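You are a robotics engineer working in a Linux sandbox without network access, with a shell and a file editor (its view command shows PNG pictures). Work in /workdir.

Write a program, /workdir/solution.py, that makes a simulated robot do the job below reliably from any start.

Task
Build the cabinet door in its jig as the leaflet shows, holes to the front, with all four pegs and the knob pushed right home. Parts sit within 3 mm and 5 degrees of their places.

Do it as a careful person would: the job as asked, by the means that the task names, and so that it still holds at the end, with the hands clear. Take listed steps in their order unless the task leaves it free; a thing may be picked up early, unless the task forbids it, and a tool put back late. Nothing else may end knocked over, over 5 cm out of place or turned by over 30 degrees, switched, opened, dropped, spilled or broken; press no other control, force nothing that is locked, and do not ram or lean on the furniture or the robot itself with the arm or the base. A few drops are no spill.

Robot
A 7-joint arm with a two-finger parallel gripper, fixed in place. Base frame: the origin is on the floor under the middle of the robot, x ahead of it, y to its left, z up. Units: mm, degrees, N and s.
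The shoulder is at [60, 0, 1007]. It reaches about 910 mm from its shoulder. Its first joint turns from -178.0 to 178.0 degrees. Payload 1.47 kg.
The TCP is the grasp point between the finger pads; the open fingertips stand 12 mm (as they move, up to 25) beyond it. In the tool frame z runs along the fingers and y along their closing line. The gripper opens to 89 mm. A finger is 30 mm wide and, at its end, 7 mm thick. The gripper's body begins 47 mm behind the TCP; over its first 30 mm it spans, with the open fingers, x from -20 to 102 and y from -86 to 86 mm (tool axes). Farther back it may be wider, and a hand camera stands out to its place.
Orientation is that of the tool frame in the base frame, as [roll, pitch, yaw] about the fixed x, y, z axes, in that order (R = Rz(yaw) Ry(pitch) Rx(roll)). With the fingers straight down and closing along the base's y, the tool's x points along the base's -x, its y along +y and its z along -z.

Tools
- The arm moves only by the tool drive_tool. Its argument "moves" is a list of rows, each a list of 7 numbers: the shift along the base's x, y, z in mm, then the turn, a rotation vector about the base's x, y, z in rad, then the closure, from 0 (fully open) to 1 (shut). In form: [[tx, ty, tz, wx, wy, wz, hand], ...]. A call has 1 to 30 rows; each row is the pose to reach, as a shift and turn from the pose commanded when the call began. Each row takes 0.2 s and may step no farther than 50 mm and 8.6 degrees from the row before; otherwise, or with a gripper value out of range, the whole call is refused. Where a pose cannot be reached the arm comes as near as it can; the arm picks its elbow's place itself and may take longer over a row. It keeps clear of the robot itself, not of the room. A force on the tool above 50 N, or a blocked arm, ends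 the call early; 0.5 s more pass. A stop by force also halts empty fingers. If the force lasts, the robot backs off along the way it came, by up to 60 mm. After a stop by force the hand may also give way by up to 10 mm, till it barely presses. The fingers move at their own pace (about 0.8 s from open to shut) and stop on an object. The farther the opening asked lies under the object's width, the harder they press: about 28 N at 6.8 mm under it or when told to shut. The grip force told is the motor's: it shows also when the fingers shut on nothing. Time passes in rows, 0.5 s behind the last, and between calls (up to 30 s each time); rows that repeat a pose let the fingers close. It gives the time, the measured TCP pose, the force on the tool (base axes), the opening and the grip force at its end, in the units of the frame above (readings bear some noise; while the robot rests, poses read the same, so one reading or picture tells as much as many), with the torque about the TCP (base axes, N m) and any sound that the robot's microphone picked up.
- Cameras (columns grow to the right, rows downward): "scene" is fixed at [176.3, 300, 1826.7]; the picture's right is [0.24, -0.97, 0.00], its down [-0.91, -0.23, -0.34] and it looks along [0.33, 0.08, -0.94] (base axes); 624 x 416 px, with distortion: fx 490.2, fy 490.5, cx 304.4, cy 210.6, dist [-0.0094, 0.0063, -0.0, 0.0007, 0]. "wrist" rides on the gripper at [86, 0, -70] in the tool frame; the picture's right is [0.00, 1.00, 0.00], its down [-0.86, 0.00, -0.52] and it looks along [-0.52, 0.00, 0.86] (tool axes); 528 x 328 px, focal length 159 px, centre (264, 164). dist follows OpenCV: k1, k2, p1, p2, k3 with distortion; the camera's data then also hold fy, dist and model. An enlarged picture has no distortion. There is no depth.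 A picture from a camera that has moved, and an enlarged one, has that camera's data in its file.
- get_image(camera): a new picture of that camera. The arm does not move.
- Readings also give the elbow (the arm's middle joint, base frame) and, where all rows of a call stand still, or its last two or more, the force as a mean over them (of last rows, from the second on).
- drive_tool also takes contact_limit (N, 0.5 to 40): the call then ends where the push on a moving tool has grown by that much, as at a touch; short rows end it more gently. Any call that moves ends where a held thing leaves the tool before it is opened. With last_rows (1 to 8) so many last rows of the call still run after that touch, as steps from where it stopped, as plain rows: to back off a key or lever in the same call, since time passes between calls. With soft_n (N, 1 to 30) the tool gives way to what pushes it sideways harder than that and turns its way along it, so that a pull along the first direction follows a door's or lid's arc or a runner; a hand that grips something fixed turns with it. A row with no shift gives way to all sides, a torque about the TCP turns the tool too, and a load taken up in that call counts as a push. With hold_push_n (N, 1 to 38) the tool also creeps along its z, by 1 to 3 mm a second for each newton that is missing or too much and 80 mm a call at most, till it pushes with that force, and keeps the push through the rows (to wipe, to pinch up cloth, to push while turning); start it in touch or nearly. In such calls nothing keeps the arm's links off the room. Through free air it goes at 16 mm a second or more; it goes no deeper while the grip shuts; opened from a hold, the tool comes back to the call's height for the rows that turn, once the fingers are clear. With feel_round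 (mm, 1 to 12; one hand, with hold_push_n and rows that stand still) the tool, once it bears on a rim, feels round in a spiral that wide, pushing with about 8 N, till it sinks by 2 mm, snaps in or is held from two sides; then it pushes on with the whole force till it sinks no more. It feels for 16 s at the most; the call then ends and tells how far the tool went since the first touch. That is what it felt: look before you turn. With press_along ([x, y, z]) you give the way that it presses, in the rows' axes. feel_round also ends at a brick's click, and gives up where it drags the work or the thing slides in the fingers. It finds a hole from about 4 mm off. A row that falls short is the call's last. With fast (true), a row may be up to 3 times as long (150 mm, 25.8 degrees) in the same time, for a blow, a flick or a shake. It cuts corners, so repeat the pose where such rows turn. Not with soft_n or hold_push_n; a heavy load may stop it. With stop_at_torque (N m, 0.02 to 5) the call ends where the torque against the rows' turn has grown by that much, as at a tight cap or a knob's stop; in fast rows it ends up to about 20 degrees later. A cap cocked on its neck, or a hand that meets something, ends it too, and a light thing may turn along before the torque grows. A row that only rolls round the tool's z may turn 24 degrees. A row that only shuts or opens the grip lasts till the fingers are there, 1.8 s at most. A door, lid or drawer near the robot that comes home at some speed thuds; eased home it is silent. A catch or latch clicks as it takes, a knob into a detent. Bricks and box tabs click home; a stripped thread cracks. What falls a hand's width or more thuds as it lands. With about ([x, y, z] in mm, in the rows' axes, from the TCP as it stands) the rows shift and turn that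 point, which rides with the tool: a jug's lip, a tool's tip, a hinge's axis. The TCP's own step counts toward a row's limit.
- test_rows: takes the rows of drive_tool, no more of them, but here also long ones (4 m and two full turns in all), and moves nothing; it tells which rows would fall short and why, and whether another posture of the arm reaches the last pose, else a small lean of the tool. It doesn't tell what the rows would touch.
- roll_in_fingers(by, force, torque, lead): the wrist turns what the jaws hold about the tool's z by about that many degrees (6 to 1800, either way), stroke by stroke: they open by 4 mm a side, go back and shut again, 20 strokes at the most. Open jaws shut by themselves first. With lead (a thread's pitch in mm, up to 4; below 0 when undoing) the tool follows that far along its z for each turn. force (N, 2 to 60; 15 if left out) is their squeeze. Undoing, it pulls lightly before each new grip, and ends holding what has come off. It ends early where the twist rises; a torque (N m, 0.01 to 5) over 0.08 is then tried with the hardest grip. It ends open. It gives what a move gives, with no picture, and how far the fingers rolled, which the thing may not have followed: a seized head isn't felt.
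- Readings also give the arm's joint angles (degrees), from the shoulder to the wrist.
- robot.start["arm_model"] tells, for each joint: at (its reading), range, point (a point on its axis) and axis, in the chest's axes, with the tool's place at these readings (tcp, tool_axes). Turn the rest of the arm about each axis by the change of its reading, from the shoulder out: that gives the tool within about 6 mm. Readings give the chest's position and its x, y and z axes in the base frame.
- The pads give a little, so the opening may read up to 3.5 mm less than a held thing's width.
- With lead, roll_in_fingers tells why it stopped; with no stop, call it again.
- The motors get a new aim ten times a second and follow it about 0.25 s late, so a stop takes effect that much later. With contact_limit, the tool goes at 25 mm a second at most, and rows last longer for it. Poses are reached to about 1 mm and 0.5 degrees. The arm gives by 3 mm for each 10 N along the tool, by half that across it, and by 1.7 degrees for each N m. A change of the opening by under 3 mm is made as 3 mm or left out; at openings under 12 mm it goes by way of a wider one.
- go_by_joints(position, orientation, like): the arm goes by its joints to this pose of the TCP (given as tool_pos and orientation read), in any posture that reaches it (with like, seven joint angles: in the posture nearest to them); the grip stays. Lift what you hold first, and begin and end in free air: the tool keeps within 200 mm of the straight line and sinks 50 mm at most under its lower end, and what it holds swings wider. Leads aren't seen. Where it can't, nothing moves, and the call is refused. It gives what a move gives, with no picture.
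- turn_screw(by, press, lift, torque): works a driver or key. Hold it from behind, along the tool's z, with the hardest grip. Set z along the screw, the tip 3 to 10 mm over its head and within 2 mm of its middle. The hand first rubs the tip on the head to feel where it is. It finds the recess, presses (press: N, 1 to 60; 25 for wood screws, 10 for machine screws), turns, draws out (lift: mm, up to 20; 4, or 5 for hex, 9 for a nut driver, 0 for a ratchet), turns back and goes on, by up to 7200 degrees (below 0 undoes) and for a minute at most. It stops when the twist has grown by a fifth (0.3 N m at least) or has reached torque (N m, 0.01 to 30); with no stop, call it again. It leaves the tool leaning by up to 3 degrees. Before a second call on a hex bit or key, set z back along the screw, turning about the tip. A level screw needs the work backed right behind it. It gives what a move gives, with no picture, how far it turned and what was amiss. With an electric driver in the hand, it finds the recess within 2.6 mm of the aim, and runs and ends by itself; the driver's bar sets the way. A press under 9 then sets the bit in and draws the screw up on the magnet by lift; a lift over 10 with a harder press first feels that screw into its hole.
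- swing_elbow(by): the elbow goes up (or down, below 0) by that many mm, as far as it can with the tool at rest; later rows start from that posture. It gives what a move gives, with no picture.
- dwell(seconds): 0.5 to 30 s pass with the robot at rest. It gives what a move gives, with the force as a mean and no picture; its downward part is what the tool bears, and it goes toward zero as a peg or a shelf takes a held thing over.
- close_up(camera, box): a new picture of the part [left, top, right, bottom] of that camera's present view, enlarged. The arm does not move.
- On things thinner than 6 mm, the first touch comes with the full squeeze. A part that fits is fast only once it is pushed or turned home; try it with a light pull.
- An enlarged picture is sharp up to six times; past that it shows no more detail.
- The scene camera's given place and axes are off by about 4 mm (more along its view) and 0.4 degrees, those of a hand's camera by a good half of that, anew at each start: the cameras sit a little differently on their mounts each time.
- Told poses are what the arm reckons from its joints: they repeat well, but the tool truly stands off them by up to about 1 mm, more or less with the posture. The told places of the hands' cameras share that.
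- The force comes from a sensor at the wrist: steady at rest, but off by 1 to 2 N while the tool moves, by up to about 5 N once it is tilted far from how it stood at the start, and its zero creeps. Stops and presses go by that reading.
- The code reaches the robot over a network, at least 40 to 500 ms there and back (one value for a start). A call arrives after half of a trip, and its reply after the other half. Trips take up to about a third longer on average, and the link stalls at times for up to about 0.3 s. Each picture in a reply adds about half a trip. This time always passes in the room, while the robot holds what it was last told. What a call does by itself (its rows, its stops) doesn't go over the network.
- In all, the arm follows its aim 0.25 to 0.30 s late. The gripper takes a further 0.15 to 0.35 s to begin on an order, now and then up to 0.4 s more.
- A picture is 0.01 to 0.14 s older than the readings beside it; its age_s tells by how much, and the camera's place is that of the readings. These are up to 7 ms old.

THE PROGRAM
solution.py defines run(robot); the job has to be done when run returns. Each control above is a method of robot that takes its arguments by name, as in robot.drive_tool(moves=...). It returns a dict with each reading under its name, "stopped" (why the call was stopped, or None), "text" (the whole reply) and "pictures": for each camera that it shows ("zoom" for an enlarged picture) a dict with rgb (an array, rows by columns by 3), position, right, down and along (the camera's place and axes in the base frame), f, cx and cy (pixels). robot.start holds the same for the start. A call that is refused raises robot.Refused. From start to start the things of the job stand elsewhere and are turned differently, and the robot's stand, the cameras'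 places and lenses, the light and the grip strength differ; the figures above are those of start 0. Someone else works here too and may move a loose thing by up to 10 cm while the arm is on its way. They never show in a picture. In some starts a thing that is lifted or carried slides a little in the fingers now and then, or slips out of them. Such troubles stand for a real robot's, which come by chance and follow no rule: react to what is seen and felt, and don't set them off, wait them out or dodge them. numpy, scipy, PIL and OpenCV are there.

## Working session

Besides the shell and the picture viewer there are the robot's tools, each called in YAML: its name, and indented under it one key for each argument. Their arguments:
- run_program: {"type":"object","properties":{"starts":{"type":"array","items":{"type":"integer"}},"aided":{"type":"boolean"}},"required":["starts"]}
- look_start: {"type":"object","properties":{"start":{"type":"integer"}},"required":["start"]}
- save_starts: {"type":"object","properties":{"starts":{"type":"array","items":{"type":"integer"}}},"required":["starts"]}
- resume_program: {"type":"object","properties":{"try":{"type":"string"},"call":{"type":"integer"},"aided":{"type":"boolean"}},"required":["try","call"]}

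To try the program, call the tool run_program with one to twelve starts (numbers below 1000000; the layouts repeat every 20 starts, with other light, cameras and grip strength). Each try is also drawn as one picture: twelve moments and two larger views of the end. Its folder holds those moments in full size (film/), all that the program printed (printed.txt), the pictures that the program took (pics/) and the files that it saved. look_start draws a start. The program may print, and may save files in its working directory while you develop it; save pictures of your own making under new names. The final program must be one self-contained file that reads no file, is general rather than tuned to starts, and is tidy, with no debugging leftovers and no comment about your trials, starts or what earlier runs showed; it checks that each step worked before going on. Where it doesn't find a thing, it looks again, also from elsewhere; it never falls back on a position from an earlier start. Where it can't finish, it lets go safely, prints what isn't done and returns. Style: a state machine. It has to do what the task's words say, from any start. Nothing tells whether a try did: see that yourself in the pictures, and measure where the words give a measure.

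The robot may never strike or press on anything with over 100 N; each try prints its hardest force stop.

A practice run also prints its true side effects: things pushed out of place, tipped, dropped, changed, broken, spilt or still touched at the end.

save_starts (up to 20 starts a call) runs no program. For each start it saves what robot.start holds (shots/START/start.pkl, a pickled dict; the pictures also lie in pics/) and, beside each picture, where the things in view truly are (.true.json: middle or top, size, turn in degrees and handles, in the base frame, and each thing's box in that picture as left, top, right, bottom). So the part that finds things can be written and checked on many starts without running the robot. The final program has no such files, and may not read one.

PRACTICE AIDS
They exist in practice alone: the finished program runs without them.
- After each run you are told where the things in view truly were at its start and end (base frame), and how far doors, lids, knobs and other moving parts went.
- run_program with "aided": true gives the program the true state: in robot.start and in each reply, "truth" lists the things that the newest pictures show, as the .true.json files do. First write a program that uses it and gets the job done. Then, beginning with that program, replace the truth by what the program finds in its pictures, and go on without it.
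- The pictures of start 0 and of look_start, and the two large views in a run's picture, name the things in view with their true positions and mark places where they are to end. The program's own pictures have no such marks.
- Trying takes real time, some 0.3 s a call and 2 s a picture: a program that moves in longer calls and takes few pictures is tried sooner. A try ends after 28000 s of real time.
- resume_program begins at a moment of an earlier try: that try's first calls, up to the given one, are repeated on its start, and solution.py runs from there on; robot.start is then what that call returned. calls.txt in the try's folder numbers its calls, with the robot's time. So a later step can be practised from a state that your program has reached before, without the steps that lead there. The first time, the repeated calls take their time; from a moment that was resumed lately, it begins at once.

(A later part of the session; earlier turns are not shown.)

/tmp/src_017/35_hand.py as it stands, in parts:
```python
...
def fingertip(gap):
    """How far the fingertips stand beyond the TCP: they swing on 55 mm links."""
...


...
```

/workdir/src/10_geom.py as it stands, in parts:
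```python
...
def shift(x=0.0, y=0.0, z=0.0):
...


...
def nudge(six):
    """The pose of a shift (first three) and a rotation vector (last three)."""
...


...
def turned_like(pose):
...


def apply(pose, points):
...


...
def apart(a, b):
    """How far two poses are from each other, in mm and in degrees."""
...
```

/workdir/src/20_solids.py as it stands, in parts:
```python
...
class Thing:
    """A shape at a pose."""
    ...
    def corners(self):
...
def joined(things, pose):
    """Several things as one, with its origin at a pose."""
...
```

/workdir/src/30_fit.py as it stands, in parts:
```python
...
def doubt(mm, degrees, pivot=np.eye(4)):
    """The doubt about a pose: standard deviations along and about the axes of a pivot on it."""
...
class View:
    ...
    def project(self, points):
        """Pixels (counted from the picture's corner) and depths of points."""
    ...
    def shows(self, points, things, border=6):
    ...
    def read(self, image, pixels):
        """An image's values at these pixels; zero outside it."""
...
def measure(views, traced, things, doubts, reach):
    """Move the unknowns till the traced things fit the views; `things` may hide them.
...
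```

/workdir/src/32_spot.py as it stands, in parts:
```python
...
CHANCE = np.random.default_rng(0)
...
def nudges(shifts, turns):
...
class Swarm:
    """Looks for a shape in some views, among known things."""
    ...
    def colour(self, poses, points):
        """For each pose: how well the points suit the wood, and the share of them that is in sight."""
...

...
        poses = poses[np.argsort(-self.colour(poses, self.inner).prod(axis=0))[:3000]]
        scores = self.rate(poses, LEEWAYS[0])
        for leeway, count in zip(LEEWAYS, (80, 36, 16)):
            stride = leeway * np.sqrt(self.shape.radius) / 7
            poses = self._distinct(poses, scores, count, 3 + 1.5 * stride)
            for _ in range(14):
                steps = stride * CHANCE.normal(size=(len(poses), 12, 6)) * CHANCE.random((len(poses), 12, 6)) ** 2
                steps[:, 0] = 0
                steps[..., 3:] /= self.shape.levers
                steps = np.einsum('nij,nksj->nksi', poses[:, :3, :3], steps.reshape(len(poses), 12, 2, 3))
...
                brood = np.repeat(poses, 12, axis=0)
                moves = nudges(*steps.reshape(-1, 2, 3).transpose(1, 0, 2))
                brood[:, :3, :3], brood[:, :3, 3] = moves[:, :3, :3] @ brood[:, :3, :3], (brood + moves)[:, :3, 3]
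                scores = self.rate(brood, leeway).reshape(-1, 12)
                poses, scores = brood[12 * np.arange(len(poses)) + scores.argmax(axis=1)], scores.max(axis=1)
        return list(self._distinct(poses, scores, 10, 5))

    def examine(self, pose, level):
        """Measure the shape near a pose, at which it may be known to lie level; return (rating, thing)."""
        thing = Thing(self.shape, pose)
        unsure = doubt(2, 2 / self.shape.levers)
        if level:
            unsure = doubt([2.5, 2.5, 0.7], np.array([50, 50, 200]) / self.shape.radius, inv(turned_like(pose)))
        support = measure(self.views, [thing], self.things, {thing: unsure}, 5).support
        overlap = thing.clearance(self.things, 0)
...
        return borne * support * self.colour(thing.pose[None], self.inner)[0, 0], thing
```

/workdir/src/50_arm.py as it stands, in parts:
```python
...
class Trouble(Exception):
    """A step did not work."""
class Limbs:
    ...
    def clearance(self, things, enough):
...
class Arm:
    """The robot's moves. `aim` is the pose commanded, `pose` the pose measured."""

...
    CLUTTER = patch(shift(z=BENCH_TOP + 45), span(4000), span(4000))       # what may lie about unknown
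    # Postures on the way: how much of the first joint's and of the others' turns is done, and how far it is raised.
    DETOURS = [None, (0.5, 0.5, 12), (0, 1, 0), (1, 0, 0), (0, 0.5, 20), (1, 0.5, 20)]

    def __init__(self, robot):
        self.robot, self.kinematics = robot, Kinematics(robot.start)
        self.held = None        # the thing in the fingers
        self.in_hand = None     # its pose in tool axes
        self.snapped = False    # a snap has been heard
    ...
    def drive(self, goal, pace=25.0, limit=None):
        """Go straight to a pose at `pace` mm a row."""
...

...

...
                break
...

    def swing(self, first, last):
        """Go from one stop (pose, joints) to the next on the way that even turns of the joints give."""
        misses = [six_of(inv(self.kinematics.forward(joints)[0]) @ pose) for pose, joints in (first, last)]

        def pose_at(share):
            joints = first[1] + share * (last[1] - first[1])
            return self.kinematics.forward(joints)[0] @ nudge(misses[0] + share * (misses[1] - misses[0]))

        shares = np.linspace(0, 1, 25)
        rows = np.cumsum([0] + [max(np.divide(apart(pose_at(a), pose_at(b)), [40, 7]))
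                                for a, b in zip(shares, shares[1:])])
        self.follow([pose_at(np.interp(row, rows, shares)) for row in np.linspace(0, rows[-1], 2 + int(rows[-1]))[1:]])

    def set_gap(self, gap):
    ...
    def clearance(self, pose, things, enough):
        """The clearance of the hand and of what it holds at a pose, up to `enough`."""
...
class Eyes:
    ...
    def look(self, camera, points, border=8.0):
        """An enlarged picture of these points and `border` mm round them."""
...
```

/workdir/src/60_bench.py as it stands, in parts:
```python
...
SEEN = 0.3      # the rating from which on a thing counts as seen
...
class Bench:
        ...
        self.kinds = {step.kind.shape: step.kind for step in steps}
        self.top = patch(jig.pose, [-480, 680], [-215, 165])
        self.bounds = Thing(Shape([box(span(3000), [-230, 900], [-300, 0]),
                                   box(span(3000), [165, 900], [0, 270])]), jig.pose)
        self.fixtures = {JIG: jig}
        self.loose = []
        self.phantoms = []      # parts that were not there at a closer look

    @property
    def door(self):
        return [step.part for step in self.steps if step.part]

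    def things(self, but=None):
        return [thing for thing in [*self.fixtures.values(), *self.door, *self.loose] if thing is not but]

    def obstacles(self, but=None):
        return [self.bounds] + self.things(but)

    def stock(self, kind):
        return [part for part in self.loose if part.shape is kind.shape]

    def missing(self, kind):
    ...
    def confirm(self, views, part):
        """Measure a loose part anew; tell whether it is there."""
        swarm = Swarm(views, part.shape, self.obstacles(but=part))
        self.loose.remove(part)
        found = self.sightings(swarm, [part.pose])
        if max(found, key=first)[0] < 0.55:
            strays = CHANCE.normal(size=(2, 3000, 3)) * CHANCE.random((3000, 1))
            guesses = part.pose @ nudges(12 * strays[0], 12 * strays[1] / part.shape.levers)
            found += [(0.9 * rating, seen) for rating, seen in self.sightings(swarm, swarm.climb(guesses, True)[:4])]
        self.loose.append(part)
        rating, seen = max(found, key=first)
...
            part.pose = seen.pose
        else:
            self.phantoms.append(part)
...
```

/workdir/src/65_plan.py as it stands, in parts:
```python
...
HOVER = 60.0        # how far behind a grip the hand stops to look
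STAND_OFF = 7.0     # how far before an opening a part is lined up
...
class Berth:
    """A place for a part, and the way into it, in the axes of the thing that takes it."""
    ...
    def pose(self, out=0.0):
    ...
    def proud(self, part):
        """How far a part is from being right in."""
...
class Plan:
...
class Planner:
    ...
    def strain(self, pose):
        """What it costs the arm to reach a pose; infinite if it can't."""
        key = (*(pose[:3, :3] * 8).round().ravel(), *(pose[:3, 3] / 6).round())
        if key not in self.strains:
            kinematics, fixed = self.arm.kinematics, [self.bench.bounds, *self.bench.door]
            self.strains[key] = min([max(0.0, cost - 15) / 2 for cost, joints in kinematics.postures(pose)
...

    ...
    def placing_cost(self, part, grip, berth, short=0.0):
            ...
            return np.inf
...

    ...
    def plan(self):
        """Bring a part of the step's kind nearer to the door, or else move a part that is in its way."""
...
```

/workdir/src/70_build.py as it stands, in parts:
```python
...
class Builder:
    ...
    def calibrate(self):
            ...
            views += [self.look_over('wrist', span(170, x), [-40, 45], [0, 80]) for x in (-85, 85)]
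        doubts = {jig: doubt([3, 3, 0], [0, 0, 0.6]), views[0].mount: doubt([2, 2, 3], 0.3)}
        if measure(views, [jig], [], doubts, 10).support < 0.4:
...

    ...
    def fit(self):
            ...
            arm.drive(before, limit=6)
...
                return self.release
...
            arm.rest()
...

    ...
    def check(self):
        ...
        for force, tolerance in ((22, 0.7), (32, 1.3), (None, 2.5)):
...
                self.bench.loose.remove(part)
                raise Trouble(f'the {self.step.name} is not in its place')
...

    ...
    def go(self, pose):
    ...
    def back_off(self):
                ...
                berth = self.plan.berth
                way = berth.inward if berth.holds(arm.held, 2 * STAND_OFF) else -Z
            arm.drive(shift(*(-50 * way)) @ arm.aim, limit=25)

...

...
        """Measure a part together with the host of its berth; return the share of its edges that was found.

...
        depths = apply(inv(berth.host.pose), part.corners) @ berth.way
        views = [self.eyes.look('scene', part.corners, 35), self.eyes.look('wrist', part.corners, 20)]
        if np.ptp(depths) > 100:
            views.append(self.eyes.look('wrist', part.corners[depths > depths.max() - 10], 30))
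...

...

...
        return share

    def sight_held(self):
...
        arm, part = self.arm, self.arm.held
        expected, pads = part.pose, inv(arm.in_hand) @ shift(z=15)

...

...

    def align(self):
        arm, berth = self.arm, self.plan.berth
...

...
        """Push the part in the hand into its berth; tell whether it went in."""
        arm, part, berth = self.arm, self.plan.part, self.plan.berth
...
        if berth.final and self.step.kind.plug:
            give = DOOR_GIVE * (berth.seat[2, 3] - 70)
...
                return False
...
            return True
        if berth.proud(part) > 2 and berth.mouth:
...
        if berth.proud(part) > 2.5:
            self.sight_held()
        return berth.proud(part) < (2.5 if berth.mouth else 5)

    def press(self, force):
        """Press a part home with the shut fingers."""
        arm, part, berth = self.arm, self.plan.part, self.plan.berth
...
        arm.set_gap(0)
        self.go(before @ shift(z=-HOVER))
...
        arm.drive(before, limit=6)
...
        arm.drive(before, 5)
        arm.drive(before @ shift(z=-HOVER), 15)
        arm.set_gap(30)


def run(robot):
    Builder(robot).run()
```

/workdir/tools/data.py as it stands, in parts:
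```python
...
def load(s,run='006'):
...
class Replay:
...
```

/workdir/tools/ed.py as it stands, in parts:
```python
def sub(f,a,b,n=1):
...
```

```bash
cd /workdir && cat > /tmp/e.py <<'E'
exec(open('/workdir/tools/ed.py').read())
sub('src/32_spot.py','''        borne = overlap > -3 and Thing(self.shape, shift(z=-8) @ thing.pose).clearance(self.things, 0) < overlap - 0.5
        return borne * support''','''        sunk = min(Thing(self.shape, shift(z=-drop) @ thing.pose).clearance(self.things, 0) for drop in (6, 12))
        borne = overlap > -3 and sunk < overlap - 0.5
        return borne * support''')
sub('src/32_spot.py','''    def climb(self, poses, free):
        """The best poses near these guesses, the best first; unless `free`, they keep their height and lean."""''','''    def climb(self, poses, free, normal=Z):
        """The best poses near these guesses, the best first; unless `free`, they move only in a plane."""''')
sub('src/32_spot.py','''                steps[:, 8 * free:] *= [[1, 1, 0], [0, 0, 1]]
''','''                bound = steps[:, 8 * free:]
                bound[:] = bound * [[1], [0]] - bound @ np.outer(normal, normal)
''')
sub('src/60_bench.py','''        if rating > SEEN:
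            part.pose = seen.pose
        else:
            self.phantoms.append(part)
        return rating > SEEN''','''        if rating > 0.8 * SEEN:
            part.pose = seen.pose
        else:
            self.phantoms.append(part)
        return part not in self.phantoms''')
sub('src/70_build.py','doubt([3, 3, 0.7], [0, 0, 0.6])','doubt([3, 3, 0], [0, 0, 0.6])')
sub('src/50_arm.py','''    def swing(self, first, last):''','''    def shove(self, way, force, far, idle):
        """Push on by up to `far` mm till a force is felt, keeping to the line while the arm bends; then ease off.

        `idle` is the force read in free air. Tells whether the force was reached."""
        start, attitude, pushed = self.pose[:3, 3], turned_like(self.aim), False
        for _ in range(int(far / 2 + force)):
            gone, felt = self.pose[:3, 3] - start, self.force - idle
            pushed = -felt @ way >= force
            if pushed or gone @ way > far:
                break
            aside = np.cross(way, np.cross(0.8 * (felt / self.STIFFNESS - gone), way)).clip(-1.5, 1.5)
            ahead = np.clip((force + felt @ way) / self.STIFFNESS, 1.5, 3)
            self.drive(shift(*(aside + ahead * way)) @ self.aim)
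        self.drive(shift(*self.pose[:3, 3]) @ attitude, 5)
        return pushed

    def swing(self, first, last):''')
sub('src/50_arm.py','''    ROOM = 14.0     # the clearance kept on long ways
''','''    ROOM = 14.0         # the clearance kept on long ways
    STIFFNESS = 2.0     # N a mm, about
''')
sub('src/65_plan.py','''        return max(self.strain(pose @ grip.pose) for pose in (berth.porch, berth.pose(berth.mouth + STAND_OFF + 8)))''','''        cost = max(self.strain(pose @ grip.pose) for pose in (berth.porch, berth.pose(berth.mouth + STAND_OFF)))
        slid = shift(z=25) @ berth.pose(berth.mouth + STAND_OFF) @ grip.pose
        return cost + 12 * (cost < np.inf and self.strain(slid) == np.inf)''')
sub('src/65_plan.py','*(pose[:3, 3] / 12).round())','*(pose[:3, 3] / 6).round())')
s=open('/workdir/src/70_build.py').read()
i=s.index('    def sight(self'); j=s.index('    def align(self')
s=s[:i]+'''    def sight(self, part, sure, unsure, strays):
        """Measure a part together with the host of its berth; return the share of its edges that was found.

        It is sought where it should be, with little and with much doubt, and then from some stray poses."""
        bench, berth, expected = self.bench, self.plan.berth, part.pose
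        depths = apply(inv(berth.host.pose), part.corners) @ berth.way
        views = [self.eyes.look('scene', part.corners, 35), self.eyes.look('wrist', part.corners, 20)]
        if np.ptp(depths) > 100:
            views.append(self.eyes.look('wrist', part.corners[depths > depths.max() - 10], 30))
        scene, things = views[0], [thing for thing in bench.things(but=part)
                                   if thing not in bench.door and thing.shape is not berth.host.shape] + [berth.host]

        def attempt(pose, spread, reach):
            part.pose, berth.host.pose, scene.mount = pose, berth.nominal, copy.copy(self.eyes.mounts['scene'])
            doubts = {part: spread, berth.host: doubt([0.9, 0.5, 0.6], [0.6, 0.05, 0.1], shift(z=60)),
                      scene.mount: doubt(1.2, 0.1, inv(scene.pose) @ pose)}
            return measure(views, [part, berth.host], [part, *things], doubts, reach).share, part.pose, berth.host.pose

        far = 10 + part.shape.radius / 15
        results = [attempt(expected, sure, 5), attempt(expected, unsure, far)]
        odds = np.array([1.08 * results[0][0], results[1][0]])
        if odds.max() < 0.66:
            swarm = Swarm(views, part.shape, things)
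            results += [attempt(pose, unsure / 2, far / 2) for pose in strays(swarm)]
            shares, poses, _ = map(np.array, zip(*results))
            odds = np.r_[odds, 0.88 * shares[2:]] * (0.3 + swarm.colour(poses, swarm.inner)[0])
        share, part.pose, berth.host.pose = results[odds.argmax()]
        return share

    def sight_held(self):
        """Measure the part in the hand, which may have slid or swung in the fingers; tell how far it did."""
        arm, part = self.arm, self.arm.held
        expected, pads = part.pose, inv(arm.in_hand) @ shift(z=15)

        def strays(swarm):
            steps = CHANCE.normal(size=(2, 3000, 3)) * min(14, part.shape.radius / 4)
            slid = expected @ pads @ nudges(steps[0] * (X + Z), steps[1] * Y) @ inv(pads)
            return swarm.climb(slid, False, arm.pose[:3, 1])[:4]

        unsure = doubt([4, 0.5, 4], [0.3, 3, 0.3], pads)
        if self.sight(part, doubt(0.35, 0.25, pads), unsure, strays) < 0.36:
            part.pose = expected
            raise Trouble(f'the {self.step.name} is not seen in the fingers')
        arm.in_hand = inv(arm.pose) @ part.pose
        return np.abs(part.corners - apply(expected, part.shape.corners)).max()

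    def sight_seated(self):
        """Measure the part that has been put into its berth; tell whether it is there."""
        part, berth = self.plan.part, self.plan.berth
        along, mouth = np.abs(berth.way), shift(*(part.shape.high * berth.way / 2))
        unsure = doubt(0.5 + 4 * along, min(3, 50 / part.shape.radius) * (1.1 - along), mouth)
        share = self.sight(part, doubt(0.4 + 1.5 * along, 0.3), unsure, lambda _: [berth.pose(out) for out in (0, 6, 12)])
        return share > (0.48 if part.shape is PEG else 0.3)

'''+s[j:]
s=s.replace('''            if self.sight(part, doubt(0.4 + 3 * np.abs(berth.way), 0.3), 12, [part.pose, berth.pose(10)]) < (0.5 if self.step.kind.plug else 0.3):
''','''            if not self.sight_seated():
''')
i=s.index('    def push(self'); j=s.index('def run(robot)')
s=s[:i]+'''    def push(self, offset, force):
        """Push the part in the hand into its berth; tell whether it went in."""
        arm, part, berth = self.arm, self.plan.part, self.plan.berth
        idle = arm.force
        arm.drive(offset @ berth.pose(-3 if berth.mouth else -0.5) @ inv(arm.in_hand), limit=6)
        if berth.final and self.step.kind.plug:
            give = DOOR_GIVE * (berth.seat[2, 3] - 70)
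            if berth.proud(part) + give > berth.mouth - 6:
                arm.shove(berth.inward, force - 4, berth.proud(part) + give, idle)
            if berth.proud(part) + 0.8 * give > berth.mouth - 4:
                return False
            arm.shove(berth.inward, 19, berth.proud(part) + give + 3, idle)
            return True
        if berth.proud(part) > 2 and berth.mouth:
            arm.shove(berth.inward, force, berth.proud(part) + 3, idle)
        if berth.proud(part) > 2.5:
            self.sight_held()
        return berth.proud(part) < (2.5 if berth.mouth else 5)

    def press(self, force):
        """Press a part home with the shut fingers."""
        arm, part, berth = self.arm, self.plan.part, self.plan.berth
        head = self.step.kind.head.pose
        tip = apply(head, [-15 * self.step.kind.plug, 0, fingertip(0)])
        before = shift(*(apply(part.pose, tip) - apply(berth.pose(), tip) - 8 * berth.inward)) @ berth.pose() @ head
        arm.set_gap(0)
        self.go(before @ shift(z=-HOVER))
        idle = arm.force
        arm.drive(before, limit=6)
        arm.shove(berth.inward, force, berth.proud(part) + 28, idle)
        arm.drive(before, 5)
        arm.drive(before @ shift(z=-HOVER), 15)
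        arm.set_gap(30)


'''+s[j:]
s=s.replace('''            if self.push(lambda out: offset @ berth.pose(out) @ inv(arm.in_hand), 15 + 2 * attempt, attempt > 1):
                return self.release
            way = berth.host.pose[:3, :3] @ berth.way
            arm.drive(shift(*(way * ((before - arm.aim)[:3, 3] @ way - 10))) @ arm.aim, limit=25)''','''            if self.push(offset, 14 + 2 * attempt):
                return self.release
            back = (arm.aim - before)[:3, 3] @ berth.inward + 10
            arm.drive(shift(*(-back * berth.inward)) @ arm.aim, limit=25)''')
s=s.replace("way = berth.host.pose[:3, :3] @ berth.way if berth.holds","way = berth.inward if berth.holds")
open('/workdir/src/70_build.py','w').write(s)
sub('src/65_plan.py','''    @property
    def porch(self):''','''    @property
    def inward(self):
        return self.host.pose[:3, :3] @ self.way

    @property
    def porch(self):''')
E
python3 /tmp/e.py; cat > tools/test_sight.py <<'E'
exec(open('/workdir/tools/data.py').read())
TRUE_NAMES = {'HINGE_STILE': 'hinge stile', 'KNOB_STILE': 'knob stile', 'END_RAIL': 'end rail', 'MIDDLE_RAIL': 'middle rail', 'PANEL': 'door panel', 'PEG': 'square peg', 'KNOB': 'wooden knob'}
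def setup(start,d):
    r=Replay.__new__(Replay); r.start,r.calls,r.k=start,d['calls'],0
    b=Builder(r); T=lambda n,p:Thing(globals()[n],p)
    for n,(p,g) in d['mounts'].items(): b.eyes.mounts[n].pose,b.eyes.mounts[n].grey=p,g
    B=b.bench=Bench(T(*d['fixtures'][0]),b.steps)
    for n,p in d['fixtures'][1:]: B.fixtures[globals()[n]]=T(n,p)
    for s,e in zip(b.steps,d['door']): s.part=T(*e)
    part=T(d['name'],d['pose']); B.loose=[T(*e) for e in d['loose']]+[part]; b.step=b.steps[len(d['door'])]
    a=b.arm; a.pose,a.gap,a.joints=d['tool'],d['gap'],d['joints']
    n,nom,*rest=d['berth']; b.plan=Plan(part,part.pose,None,Berth(T(n,nom) if n else joined(B.door,nom),*rest))
    if d['held']: a.held,a.in_hand=part,inv(a.pose)@part.pose
    return b,part
if __name__=='__main__':
  rng=np.random.default_rng(1)
  for run in sys.argv[2:]:
    start,S=pickle.load(open(f'/workdir/runs/{run}/sights.pkl','rb')); out=[]; t=time.time()
    for d in S[:45]:
        if sys.argv[1]=='slide' and not d['held']: continue
        b,part=setup(start,d); J=b.bench.jig.pose
        if sys.argv[1]=='slide':
            k=min(1,part.shape.radius/70); st=rng.uniform(-1,1,3)*[22*k,22*k,14]
            part.pose=b.arm.pose@shift(z=15)@nudge([st[0],0,st[1],0,st[2],0])@shift(z=-15)@inv(b.arm.pose)@d['result']; b.arm.in_hand=inv(b.arm.pose)@part.pose
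        sh=[]; s0=b.sight; b.sight=lambda *a:(sh.append(s0(*a)),sh[-1])[1]
        try: b.sight_held() if d['held'] else b.sight_seated()
        except Trouble: pass
        except EndOfRecord: continue
        dd=apply(inv(b.plan.berth.host.pose),part.place)-apply(inv(d['host']),d['result'][:3,3])
        e=lambda p:min([(p-x['centre'])@J[:3,:3] for c in d['calls'] for x in c[2]['truth'] if x['name']==TRUE_NAMES[d['name']]],key=np.linalg.norm,default=np.zeros(3)).round(1)
        if np.abs(dd).max()>1.2 or sh[0]<0.45: print(run,d['k'],d['name'],d['held'],'%.2f>%.2f'%(d['share'],sh[0]),'old',e(d['result'][:3,3]),'new',e(part.place),'%.1f deg'%apart(part.pose,d['result'])[1],st.round() if sys.argv[1]=='slide' else '')
        out.append(dd)
    print(run,len(out),'%.0fs'%(time.time()-t),np.median(np.abs(out),axis=0),flush=True)
E
export OMP_NUM_THREADS=1; (timeout 560 python3 tools/test_sight.py same 019_start{18,19,20,22} > /tmp/s1 2>&1 &  timeout 560 python3 tools/test_sight.py slide 019_start{18,19,20,22} > /tmp/s2 2>&1; wait); cat /tmp/s1 /tmp/s2
```

```text
019_start18 212 PEG True 0.64>0.60 old [-0.1  0.9  1.6] new [-0.2 -1.3  2.2] 0.5 deg 
019_start18 222 PEG False 0.69>0.75 old [-0.1 -1.   2.2] new [0.1 0.1 1.9] 1.9 deg 
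019_start18 240 PEG True 0.59>0.58 old [0.3 0.8 1.8] new [ 0.3 -0.6  2.2] 0.1 deg 
019_start18 243 PEG True 0.67>0.62 old [-0.6 -1.4  2.6] new [-0.5  0.5  2. ] 0.3 deg 
019_start18 304 PEG True 0.70>0.69 old [-0.3  0.4  1.7] new [-0.4 -0.8  2.1] 0.2 deg 
019_start18 307 PEG True 0.61>0.54 old [-0.3  1.4  1.7] new [0.2 1.6 6.7] 15.4 deg 
019_start18 331 PEG True 0.73>0.68 old [-0.6  1.   1.4] new [-0.4 -0.3  1.8] 0.4 deg 
019_start18 37 34s [0.03 0.07 0.1 ]
019_start19 112 END_RAIL True 0.72>0.68 old [-0.1  0.8 -0.4] new [-0.6  0.8  1.7] 1.1 deg 
019_start19 137 PANEL True 0.48>0.50 old [-0.5 -0.   0.5] new [-2.5  0.   2.2] 0.4 deg 
019_start19 141 PANEL True 0.38>0.42 old [-0.3  0.1  0.3] new [-23.7   0.4  11. ] 6.1 deg 
019_start19 172 PANEL True 0.72>0.72 old [-3.8  0.7  4.9] new [-1.4  0.8  2.9] 0.3 deg 
019_start19 188 PANEL True 0.74>0.69 old [-2.5  0.5  4.5] new [-1.1  0.5  2.9] 0.7 deg 
019_start19 196 PANEL True 0.58>0.63 old [-1.2  0.2  0.7] new [-0.4  0.1  2.6] 1.1 deg 
019_start19 204 PANEL True 0.63>0.62 old [-0.6  0.7  2. ] new [-1.   0.6  4. ] 0.2 deg 
019_start19 210 PANEL True 0.63>0.62 old [-1.2  0.1  2.9] new [-1.3  0.1  1.1] 0.5 deg 
019_start19 226 PANEL False 0.55>0.59 old [-2.4  0.3  2.7] new [-1.4  0.3  1.4] 0.6 deg 
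019_start19 295 PEG True 0.57>0.69 old [ 0.   2.9 -1. ] new [-0.1 11.4 -9.1] 18.4 deg 
019_start19 298 PEG True 0.57>0.66 old [-0.4  3.3 -0.9] new [-0.   7.1  3.8] 14.8 deg 
019_start19 356 PEG True 0.68>0.67 old [ 0.   3.5 -0.7] new [ 0.   2.2 -0.4] 0.4 deg 
019_start19 45 46s [0.05 0.03 0.14]
019_start20 137 PANEL True 0.47>0.66 old [ 9.3 -0.8  3.3] new [ 0.8 -0.3  0.1] 7.0 deg 
019_start20 148 PANEL True 0.76>0.74 old [ 0.8 -1.4 -0.4] new [ 0.6 -1.5  1.5] 0.7 deg 
019_start20 183 PANEL True 0.76>0.74 old [ 0.6 -1.8  0.7] new [ 0.3 -1.8 -0.5] 0.1 deg 
019_start20 193 PANEL True 0.79>0.74 old [ 3.5 -1.8 -0.6] new [ 1.  -1.5  0.6] 2.2 deg 
019_start20 285 PANEL True 0.70>0.67 old [ 0.8 -1.2  1.3] new [ 1.1 -0.5 -0.3] 0.1 deg 
019_start20 297 PANEL False 0.66>0.64 old [ 1.7 -1.4  4.2] new [ 2.1 -1.5  1.1] 0.2 deg 
019_start20 352 PEG True 0.60>0.55 old [ 1.4 -1.7 -0.5] new [  0.5 -14.9  -8.8] 20.6 deg 
019_start20 355 PEG True 0.48>0.55 old [ 1.1 -2.7 -0.1] new [ 1.1 -5.6  1. ] 4.2 deg 
019_start20 358 PEG True 0.65>0.62 old [ 1.2 -0.1 -1. ] new [ 1.3 -3.1 -0.1] 0.5 deg 
019_start20 425 PEG True 0.67>0.66 old [ 1.   0.5 -1. ] new [ 1.  -0.8 -0.6] 0.4 deg 
019_start20 45 34s [0.04 0.04 0.24]
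019_start22 135 PANEL True 0.78>0.77 old [-2.1 -0.4  1. ] new [-1.5 -0.4  0.5] 0.3 deg 
019_start22 237 PEG True 0.65>0.68 old [-0.7 -0.7 -0.6] new [-0.8 -8.5  4.3] 8.3 deg 
019_start22 248 PEG True 0.64>0.65 old [-0.2  1.3 -1.1] new [-0.2 -0.2 -0.6] 0.3 deg 
019_start22 259 PEG True 0.60>0.48 old [-0.8  2.8 -1.4] new [-1.2  8.4  1.2] 16.5 deg 
019_start22 314 PEG True 0.64>0.61 old [-0.5  1.2 -0.5] new [-0.8 -6.2 -4. ] 21.3 deg 
019_start22 320 PEG True 0.57>0.74 old [-0.5  2.7 -1.9] new [-0.6  8.5 -9.7] 20.3 deg 
019_start22 349 PEG True 0.62>0.69 old [-0.7  4.7 -2.1] new [-0.8  0.2 -0.7] 0.9 deg 
019_start22 45 34s [0.05 0.04 0.22]
019_start18 40 HINGE_STILE True 0.72>0.65 old [-0.3  0.   2.1] new [65.2 -0.1  2. ] 0.1 deg [20. -8. -2.]
019_start18 212 PEG True 0.64>0.67 old [-0.1  0.9  1.6] new [0.2 3.8 4.7] 15.2 deg [ 1. -3. 10.]
019_start18 215 PEG True 0.65>0.59 old [-0.4  1.6  1.8] new [-0.5  1.7 -0.3] 7.1 deg [0. 0. 7.]
019_start18 240 PEG True 0.59>0.63 old [0.3 0.8 1.8] new [-0.  23.7 -0.4] 14.7 deg [-4.  3.  5.]
019_start18 243 PEG True 0.67>0.68 old [-0.6 -1.4  2.6] new [-1.1 -3.6  3.3] 0.6 deg [ 3. -3.  8.]
019_start18 246 PEG True 0.71>0.49 old [-0.5 -0.2  2.5] new [0.4 3.8 6.2] 10.5 deg [-3. -5. 10.]
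019_start18 307 PEG True 0.61>0.71 old [-0.3  1.4  1.7] new [-0.4 -0.5  2.3] 0.4 deg [-2. -5.  4.]
019_start18 334 PEG True 0.68>0.62 old [-0.4  1.4  2.1] new [-0.3  4.3 -1.2] 8.5 deg [-3.  2.  9.]
019_start18 25 44s [0.03 0.07 0.09]
019_start19 58 END_RAIL True 0.55>0.42 old [ 0.2 -0.3  0.4] new [ -0.7  -0.4 -12.5] 4.4 deg [-11.  12.  -8.]
019_start19 137 PANEL True 0.48>0.50 old [-0.5 -0.   0.5] new [-1.9  0.   4. ] 0.8 deg [10.  7. -2.]
019_start19 141 PANEL True 0.38>0.42 old [-0.3  0.1  0.3] new [-23.9   0.4  11.1] 6.2 deg [16.  6.  9.]
019_start19 166 PANEL True 0.65>0.51 old [-0.5  0.3  3.1] new [-1.9  0.5 -3.2] 2.6 deg [ 22. -11.  -7.]
019_start19 172 PANEL True 0.72>0.73 old [-3.8  0.7  4.9] new [-9.7  0.7  5.1] 2.8 deg [-19. -11.   7.]
019_start19 176 PANEL True 0.63>0.57 old [-0.6  0.3  2.8] new [-1.1  0.3  5.4] 0.3 deg [  9. -16.  -3.]
019_start19 180 PANEL True 0.66>0.63 old [-1.2  0.   3.8] new [-2.6  0.2  2. ] 1.6 deg [-3.  7. -1.]
019_start19 188 PANEL True 0.74>0.71 old [-2.5  0.5  4.5] new [-7.2  0.5  5.1] 1.3 deg [ 4. 15.  6.]
019_start19 196 PANEL True 0.58>0.73 old [-1.2  0.2  0.7] new [15.3 -0.  16.9] 17.8 deg [-17. -13.  -6.]
019_start19 204 PANEL True 0.63>0.51 old [-0.6  0.7  2. ] new [-2.1  0.9 -1.8] 2.1 deg [21. 12.  8.]
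019_start19 214 PANEL True 0.68>0.61 old [-1.4 -0.1  1.5] new [-3.1 -0.2 -1.8] 2.1 deg [  8.   0. -12.]
019_start19 218 PANEL True 0.62>0.58 old [-1.3  0.2  2.2] new [-0.7  0.2  4.4] 0.9 deg [ -1. -13. -10.]
019_start19 268 PEG True 0.67>0.61 old [-0.2  1.  -0.4] new [-0.3 -1.1  0.2] 0.6 deg [ 4. -4.  7.]
019_start19 295 PEG True 0.57>0.67 old [ 0.   2.9 -1. ] new [-0.2 -8.  -2.6] 18.4 deg [ 4. -1. 13.]
019_start19 298 PEG True 0.57>0.66 old [-0.4  3.3 -0.9] new [-0.1  7.   3.8] 14.8 deg [1. 2. 1.]
019_start19 319 PEG True 0.67>0.45 old [-0.5  0.7 -0.5] new [ -0.4 -10.5  -2.5] 20.5 deg [-2. -1. 12.]
019_start19 322 PEG True 0.63>0.55 old [-0.4 -0.  -0.6] new [-0.7  5.4 -8. ] 19.3 deg [-3.  5.  7.]
019_start19 356 PEG True 0.68>0.75 old [ 0.   3.5 -0.7] new [-0.   5.4 -5.9] 16.9 deg [ -1.   0. -14.]
019_start19 33 78s [0.14 0.08 0.63]
019_start20 39 HINGE_STILE True 0.75>0.72 old [ 0.9 -1.  -1. ] new [-14.   -1.   -1.1] 0.2 deg [11. -3. -8.]
019_start20 57 END_RAIL True 0.72>0.69 old [ 0.6 -0.9 -1. ] new [ 0.7 -0.9  0.9] 0.5 deg [ 18. -21.  -6.]
019_start20 137 PANEL True 0.47>0.66 old [ 9.3 -0.8  3.3] new [ 0.8 -0.3 -0.1] 7.0 deg [-5. 13.  3.]
019_start20 144 PANEL True 0.78>0.82 old [-0.5 -2.   2. ] new [ 0.4 -2.   0.7] 1.0 deg [16. 10.  3.]
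019_start20 148 PANEL True 0.76>0.71 old [ 0.8 -1.4 -0.4] new [ 0.8 -1.4 -2.3] 0.1 deg [-9. 12. -7.]
019_start20 193 PANEL True 0.79>0.69 old [ 3.5 -1.8 -0.6] new [ 3.1 -1.8  4.7] 1.5 deg [ 10. -10. -10.]
019_start20 349 PEG True 0.65>0.54 old [ 0.9 -0.4 -1.6] new [ 0.7  3.1 -1.5] 6.8 deg [ -1.  -5. -12.]
019_start20 352 PEG True 0.60>0.59 old [ 1.4 -1.7 -0.5] new [1.2 3.8 1.5] 14.2 deg [-3. -1. -1.]
019_start20 355 PEG True 0.48>0.56 old [ 1.1 -2.7 -0.1] new [  0.1 -14.3  -0.2] 12.8 deg [  4.  -2. -13.]
019_start20 358 PEG True 0.65>0.64 old [ 1.2 -0.1 -1. ] new [ 0.9 -1.3  0.8] 4.9 deg [  4.  -5. -11.]
019_start20 408 PEG True 0.64>0.62 old [ 0.8 -2.4  0.2] new [ 1.5 -3.4  3. ] 8.8 deg [ 5.  3. -5.]
019_start20 412 PEG True 0.70>0.57 old [ 1.  -1.1 -1.1] new [0.7 4.6 7.8] 12.5 deg [-4. -1. -5.]
019_start20 416 PEG True 0.66>0.60 old [ 0.7 -0.7 -1.3] new [1.3 3.1 4.8] 27.6 deg [  4.  -1. -12.]
019_start20 420 PEG True 0.70>0.64 old [ 0.3 -0.8 -0.8] new [-0.1 -3.3  9.9] 9.1 deg [  5.   1. -11.]
019_start20 425 PEG True 0.67>0.73 old [ 1.   0.5 -1. ] new [ 0.7 -5.2  4.8] 13.8 deg [ -4.  -0. -11.]
019_start20 34 70s [0.12 0.03 0.42]
019_start22 58 END_RAIL True 0.74>0.62 old [-0.1  0.3 -0.8] new [-0.5 -0.4 -3.3] 2.0 deg [ 7.  8. -9.]
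019_start22 87 MIDDLE_RAIL True 0.70>0.67 old [-0.1  0.5  0.3] new [0.1 0.5 1.6] 1.1 deg [ 11. -19.  -9.]
019_start22 110 END_RAIL True 0.73>0.69 old [-0.6  0.2 -0.5] new [-0.8  0.2  2.4] 0.8 deg [-10.   2.   2.]
019_start22 181 PANEL True 0.65>0.60 old [-0.3 -0.1  0.9] new [-0.3  0.6  4. ] 1.8 deg [  5. -11.  -3.]
019_start22 237 PEG True 0.65>0.68 old [-0.7 -0.7 -0.6] new [-0.7 -6.8  3.8] 8.7 deg [ -5.  -5. -12.]
019_start22 240 PEG True 0.67>0.66 old [-1.2 -0.3 -0.4] new [-1.2 -4.4  2. ] 3.7 deg [-2.  1.  9.]
019_start22 245 PEG True 0.66>0.64 old [-0.6 -0.4 -0.2] new [-0.3  1.2  5.4] 7.1 deg [-3. -2.  9.]
019_start22 248 PEG True 0.64>0.72 old [-0.2  1.3 -1.1] new [-0.1  7.5 -8.5] 18.7 deg [ 3. -4.  9.]
019_start22 251 PEG True 0.73>0.68 old [-0.9 -0.6 -0.4] new [-0.8 -2.  -0. ] 0.4 deg [ 4. -4.  4.]
019_start22 254 PEG True 0.70>0.69 old [-0.8 -1.9 -0.1] new [-0.8 -3.3  1.6] 4.5 deg [-3. -3. -0.]
019_start22 259 PEG True 0.60>0.48 old [-0.8  2.8 -1.4] new [-1.1 15.4 -0.4] 16.9 deg [ 0. -0.  1.]
019_start22 262 PEG True 0.62>0.59 old [-0.7  3.5 -1.4] new [-0.7  6.4 -1.1] 7.2 deg [-3.  3. -6.]
019_start22 288 PEG True 0.55>0.53 old [-1.6  2.9 -1.2] new [-1.7 -0.8  2.6] 11.1 deg [ 5.  0. -5.]
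019_start22 291 PEG True 0.61>0.70 old [-0.7  2.5 -0.6] new [-0.6  0.1  0.6] 4.6 deg [-4. -0. -3.]
019_start22 314 PEG True 0.64>0.67 old [-0.5  1.2 -0.5] new [-0.6  0.9 -6.1] 19.6 deg [  1.  -0. -13.]
019_start22 317 PEG True 0.66>0.69 old [-0.6  2.3 -0.9] new [-0.7  0.7 -0.4] 0.5 deg [ 4. -5.  9.]
019_start22 320 PEG True 0.57>0.72 old [-0.5  2.7 -1.9] new [-0.3 -6.1 -4.4] 20.4 deg [3. 5. 5.]
019_start22 349 PEG True 0.62>0.62 old [-0.7  4.7 -2.1] new [-0.5  0.7  0.7] 4.7 deg [ 1. -1.  5.]
019_start22 352 PEG True 0.62>0.63 old [-0.8  5.  -1.6] new [-0.8  9.7 -9.9] 23.8 deg [-3. -2.  1.]
019_start22 398 KNOB True 0.59>0.43 old [-0.8  1.  -0.6] new [-0.9 -2.1 -7.1] 34.9 deg [ 6.  4. 13.]
019_start22 31 51s [0.1  0.56 1.74]
```

```bash
cd /workdir && cat > /tmp/a.py <<'E'
__name__='x'
exec(open('/workdir/tools/test_sight.py').read())
rows=[]
for run in ('019_start18','019_start19','019_start22'):
    start,S=pickle.load(open(f'/workdir/runs/{run}/sights.pkl','rb')); ims=[]
    for d in [d for d in S if d['name']=='PEG' and d['held']][:14]:
        b,part=setup(start,d); sv=b.eyes.look('scene',part.corners); v=b.eyes.look('wrist',part.corners)
        p=v.project(part.place)[0]; s=2
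        im=cv2.warpAffine(np.ascontiguousarray(v.rgb[...,::-1]),np.array([[s,0,60-s*p[0]],[0,s,150-s*p[1]]]),(120,300),flags=cv2.INTER_CUBIC)
        im=(255*(im/200).clip(0,1)**0.6).astype(np.uint8)
        cv2.putText(im,'%d s%d'%(d['k'],sv.shows(part.corners,[]).sum()),(2,14),0,0.45,(0,255,255)); ims.append(im)
    rows.append(np.pad(np.hstack(ims),((0,0),(0,120*(14-len(ims))),(0,0))))
cv2.imwrite('v/a.png',np.vstack(rows))
E
OMP_NUM_THREADS=1 python3 /tmp/a.py
```

```text
(no output)
```

View /workdir/v/a.png

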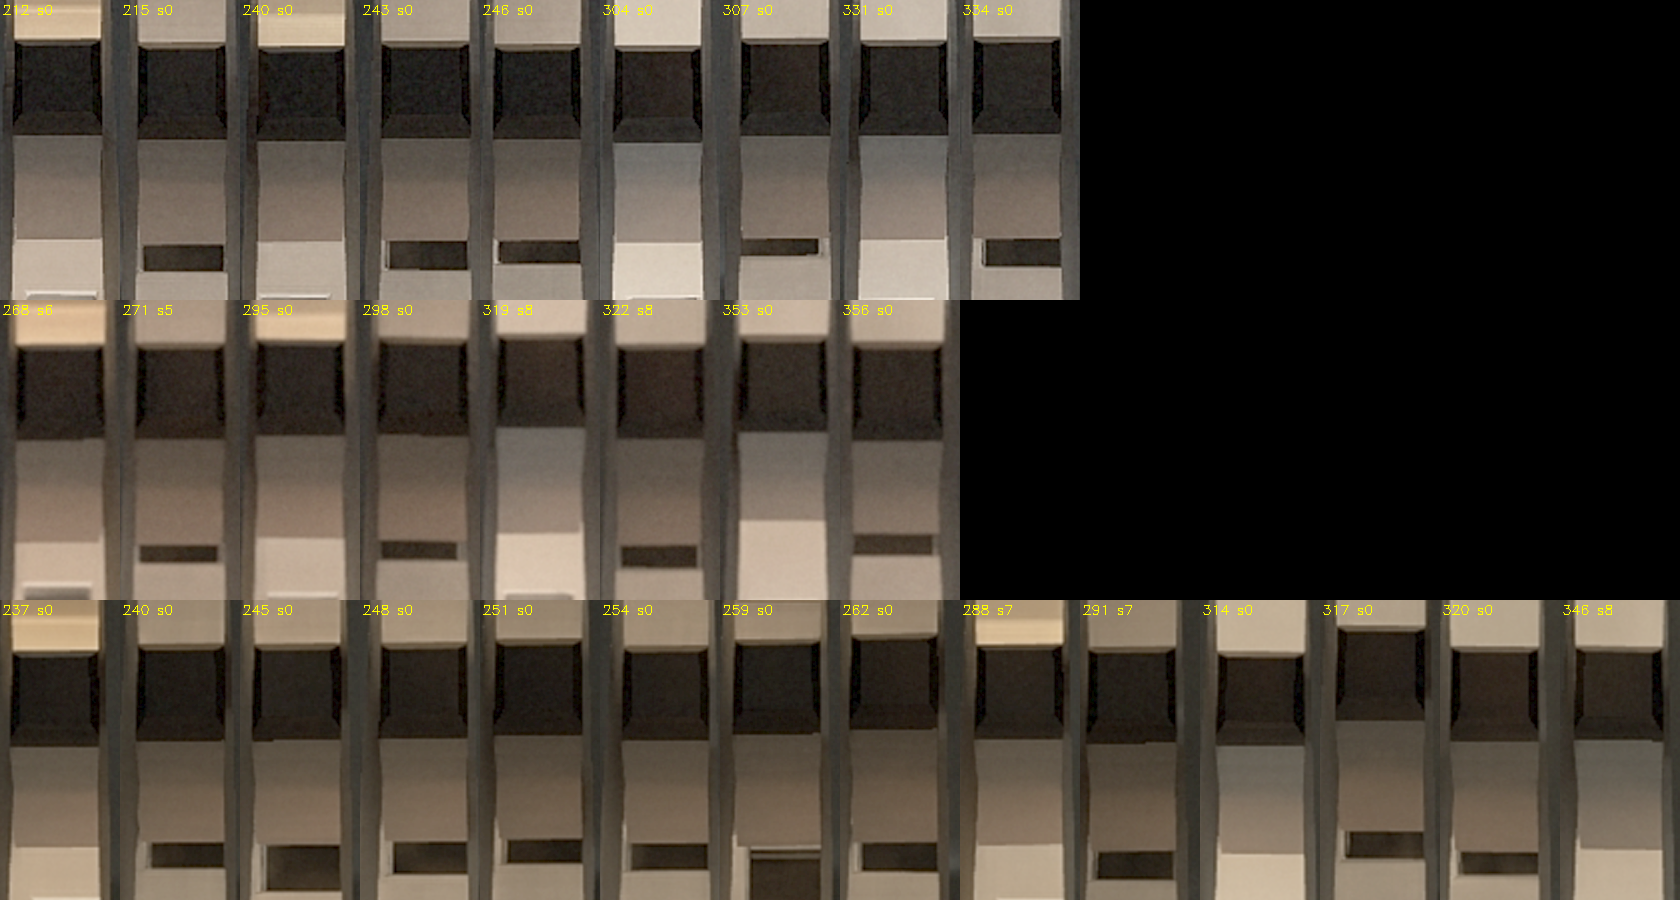

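```bash
cd /workdir && ls && wc -l src/*
```

```text
dev
mk.sh
pics
runs
shots
solution.py
src
start0
tools
v
   76 src/10_geom.py
  150 src/20_solids.py
   80 src/25_kit.py
  203 src/30_fit.py
  163 src/32_spot.py
   38 src/35_hand.py
  128 src/37_leaflet.py
   70 src/40_kin.py
  223 src/50_arm.py
  178 src/60_bench.py
  223 src/65_plan.py
  376 src/70_build.py
 1908 total
```

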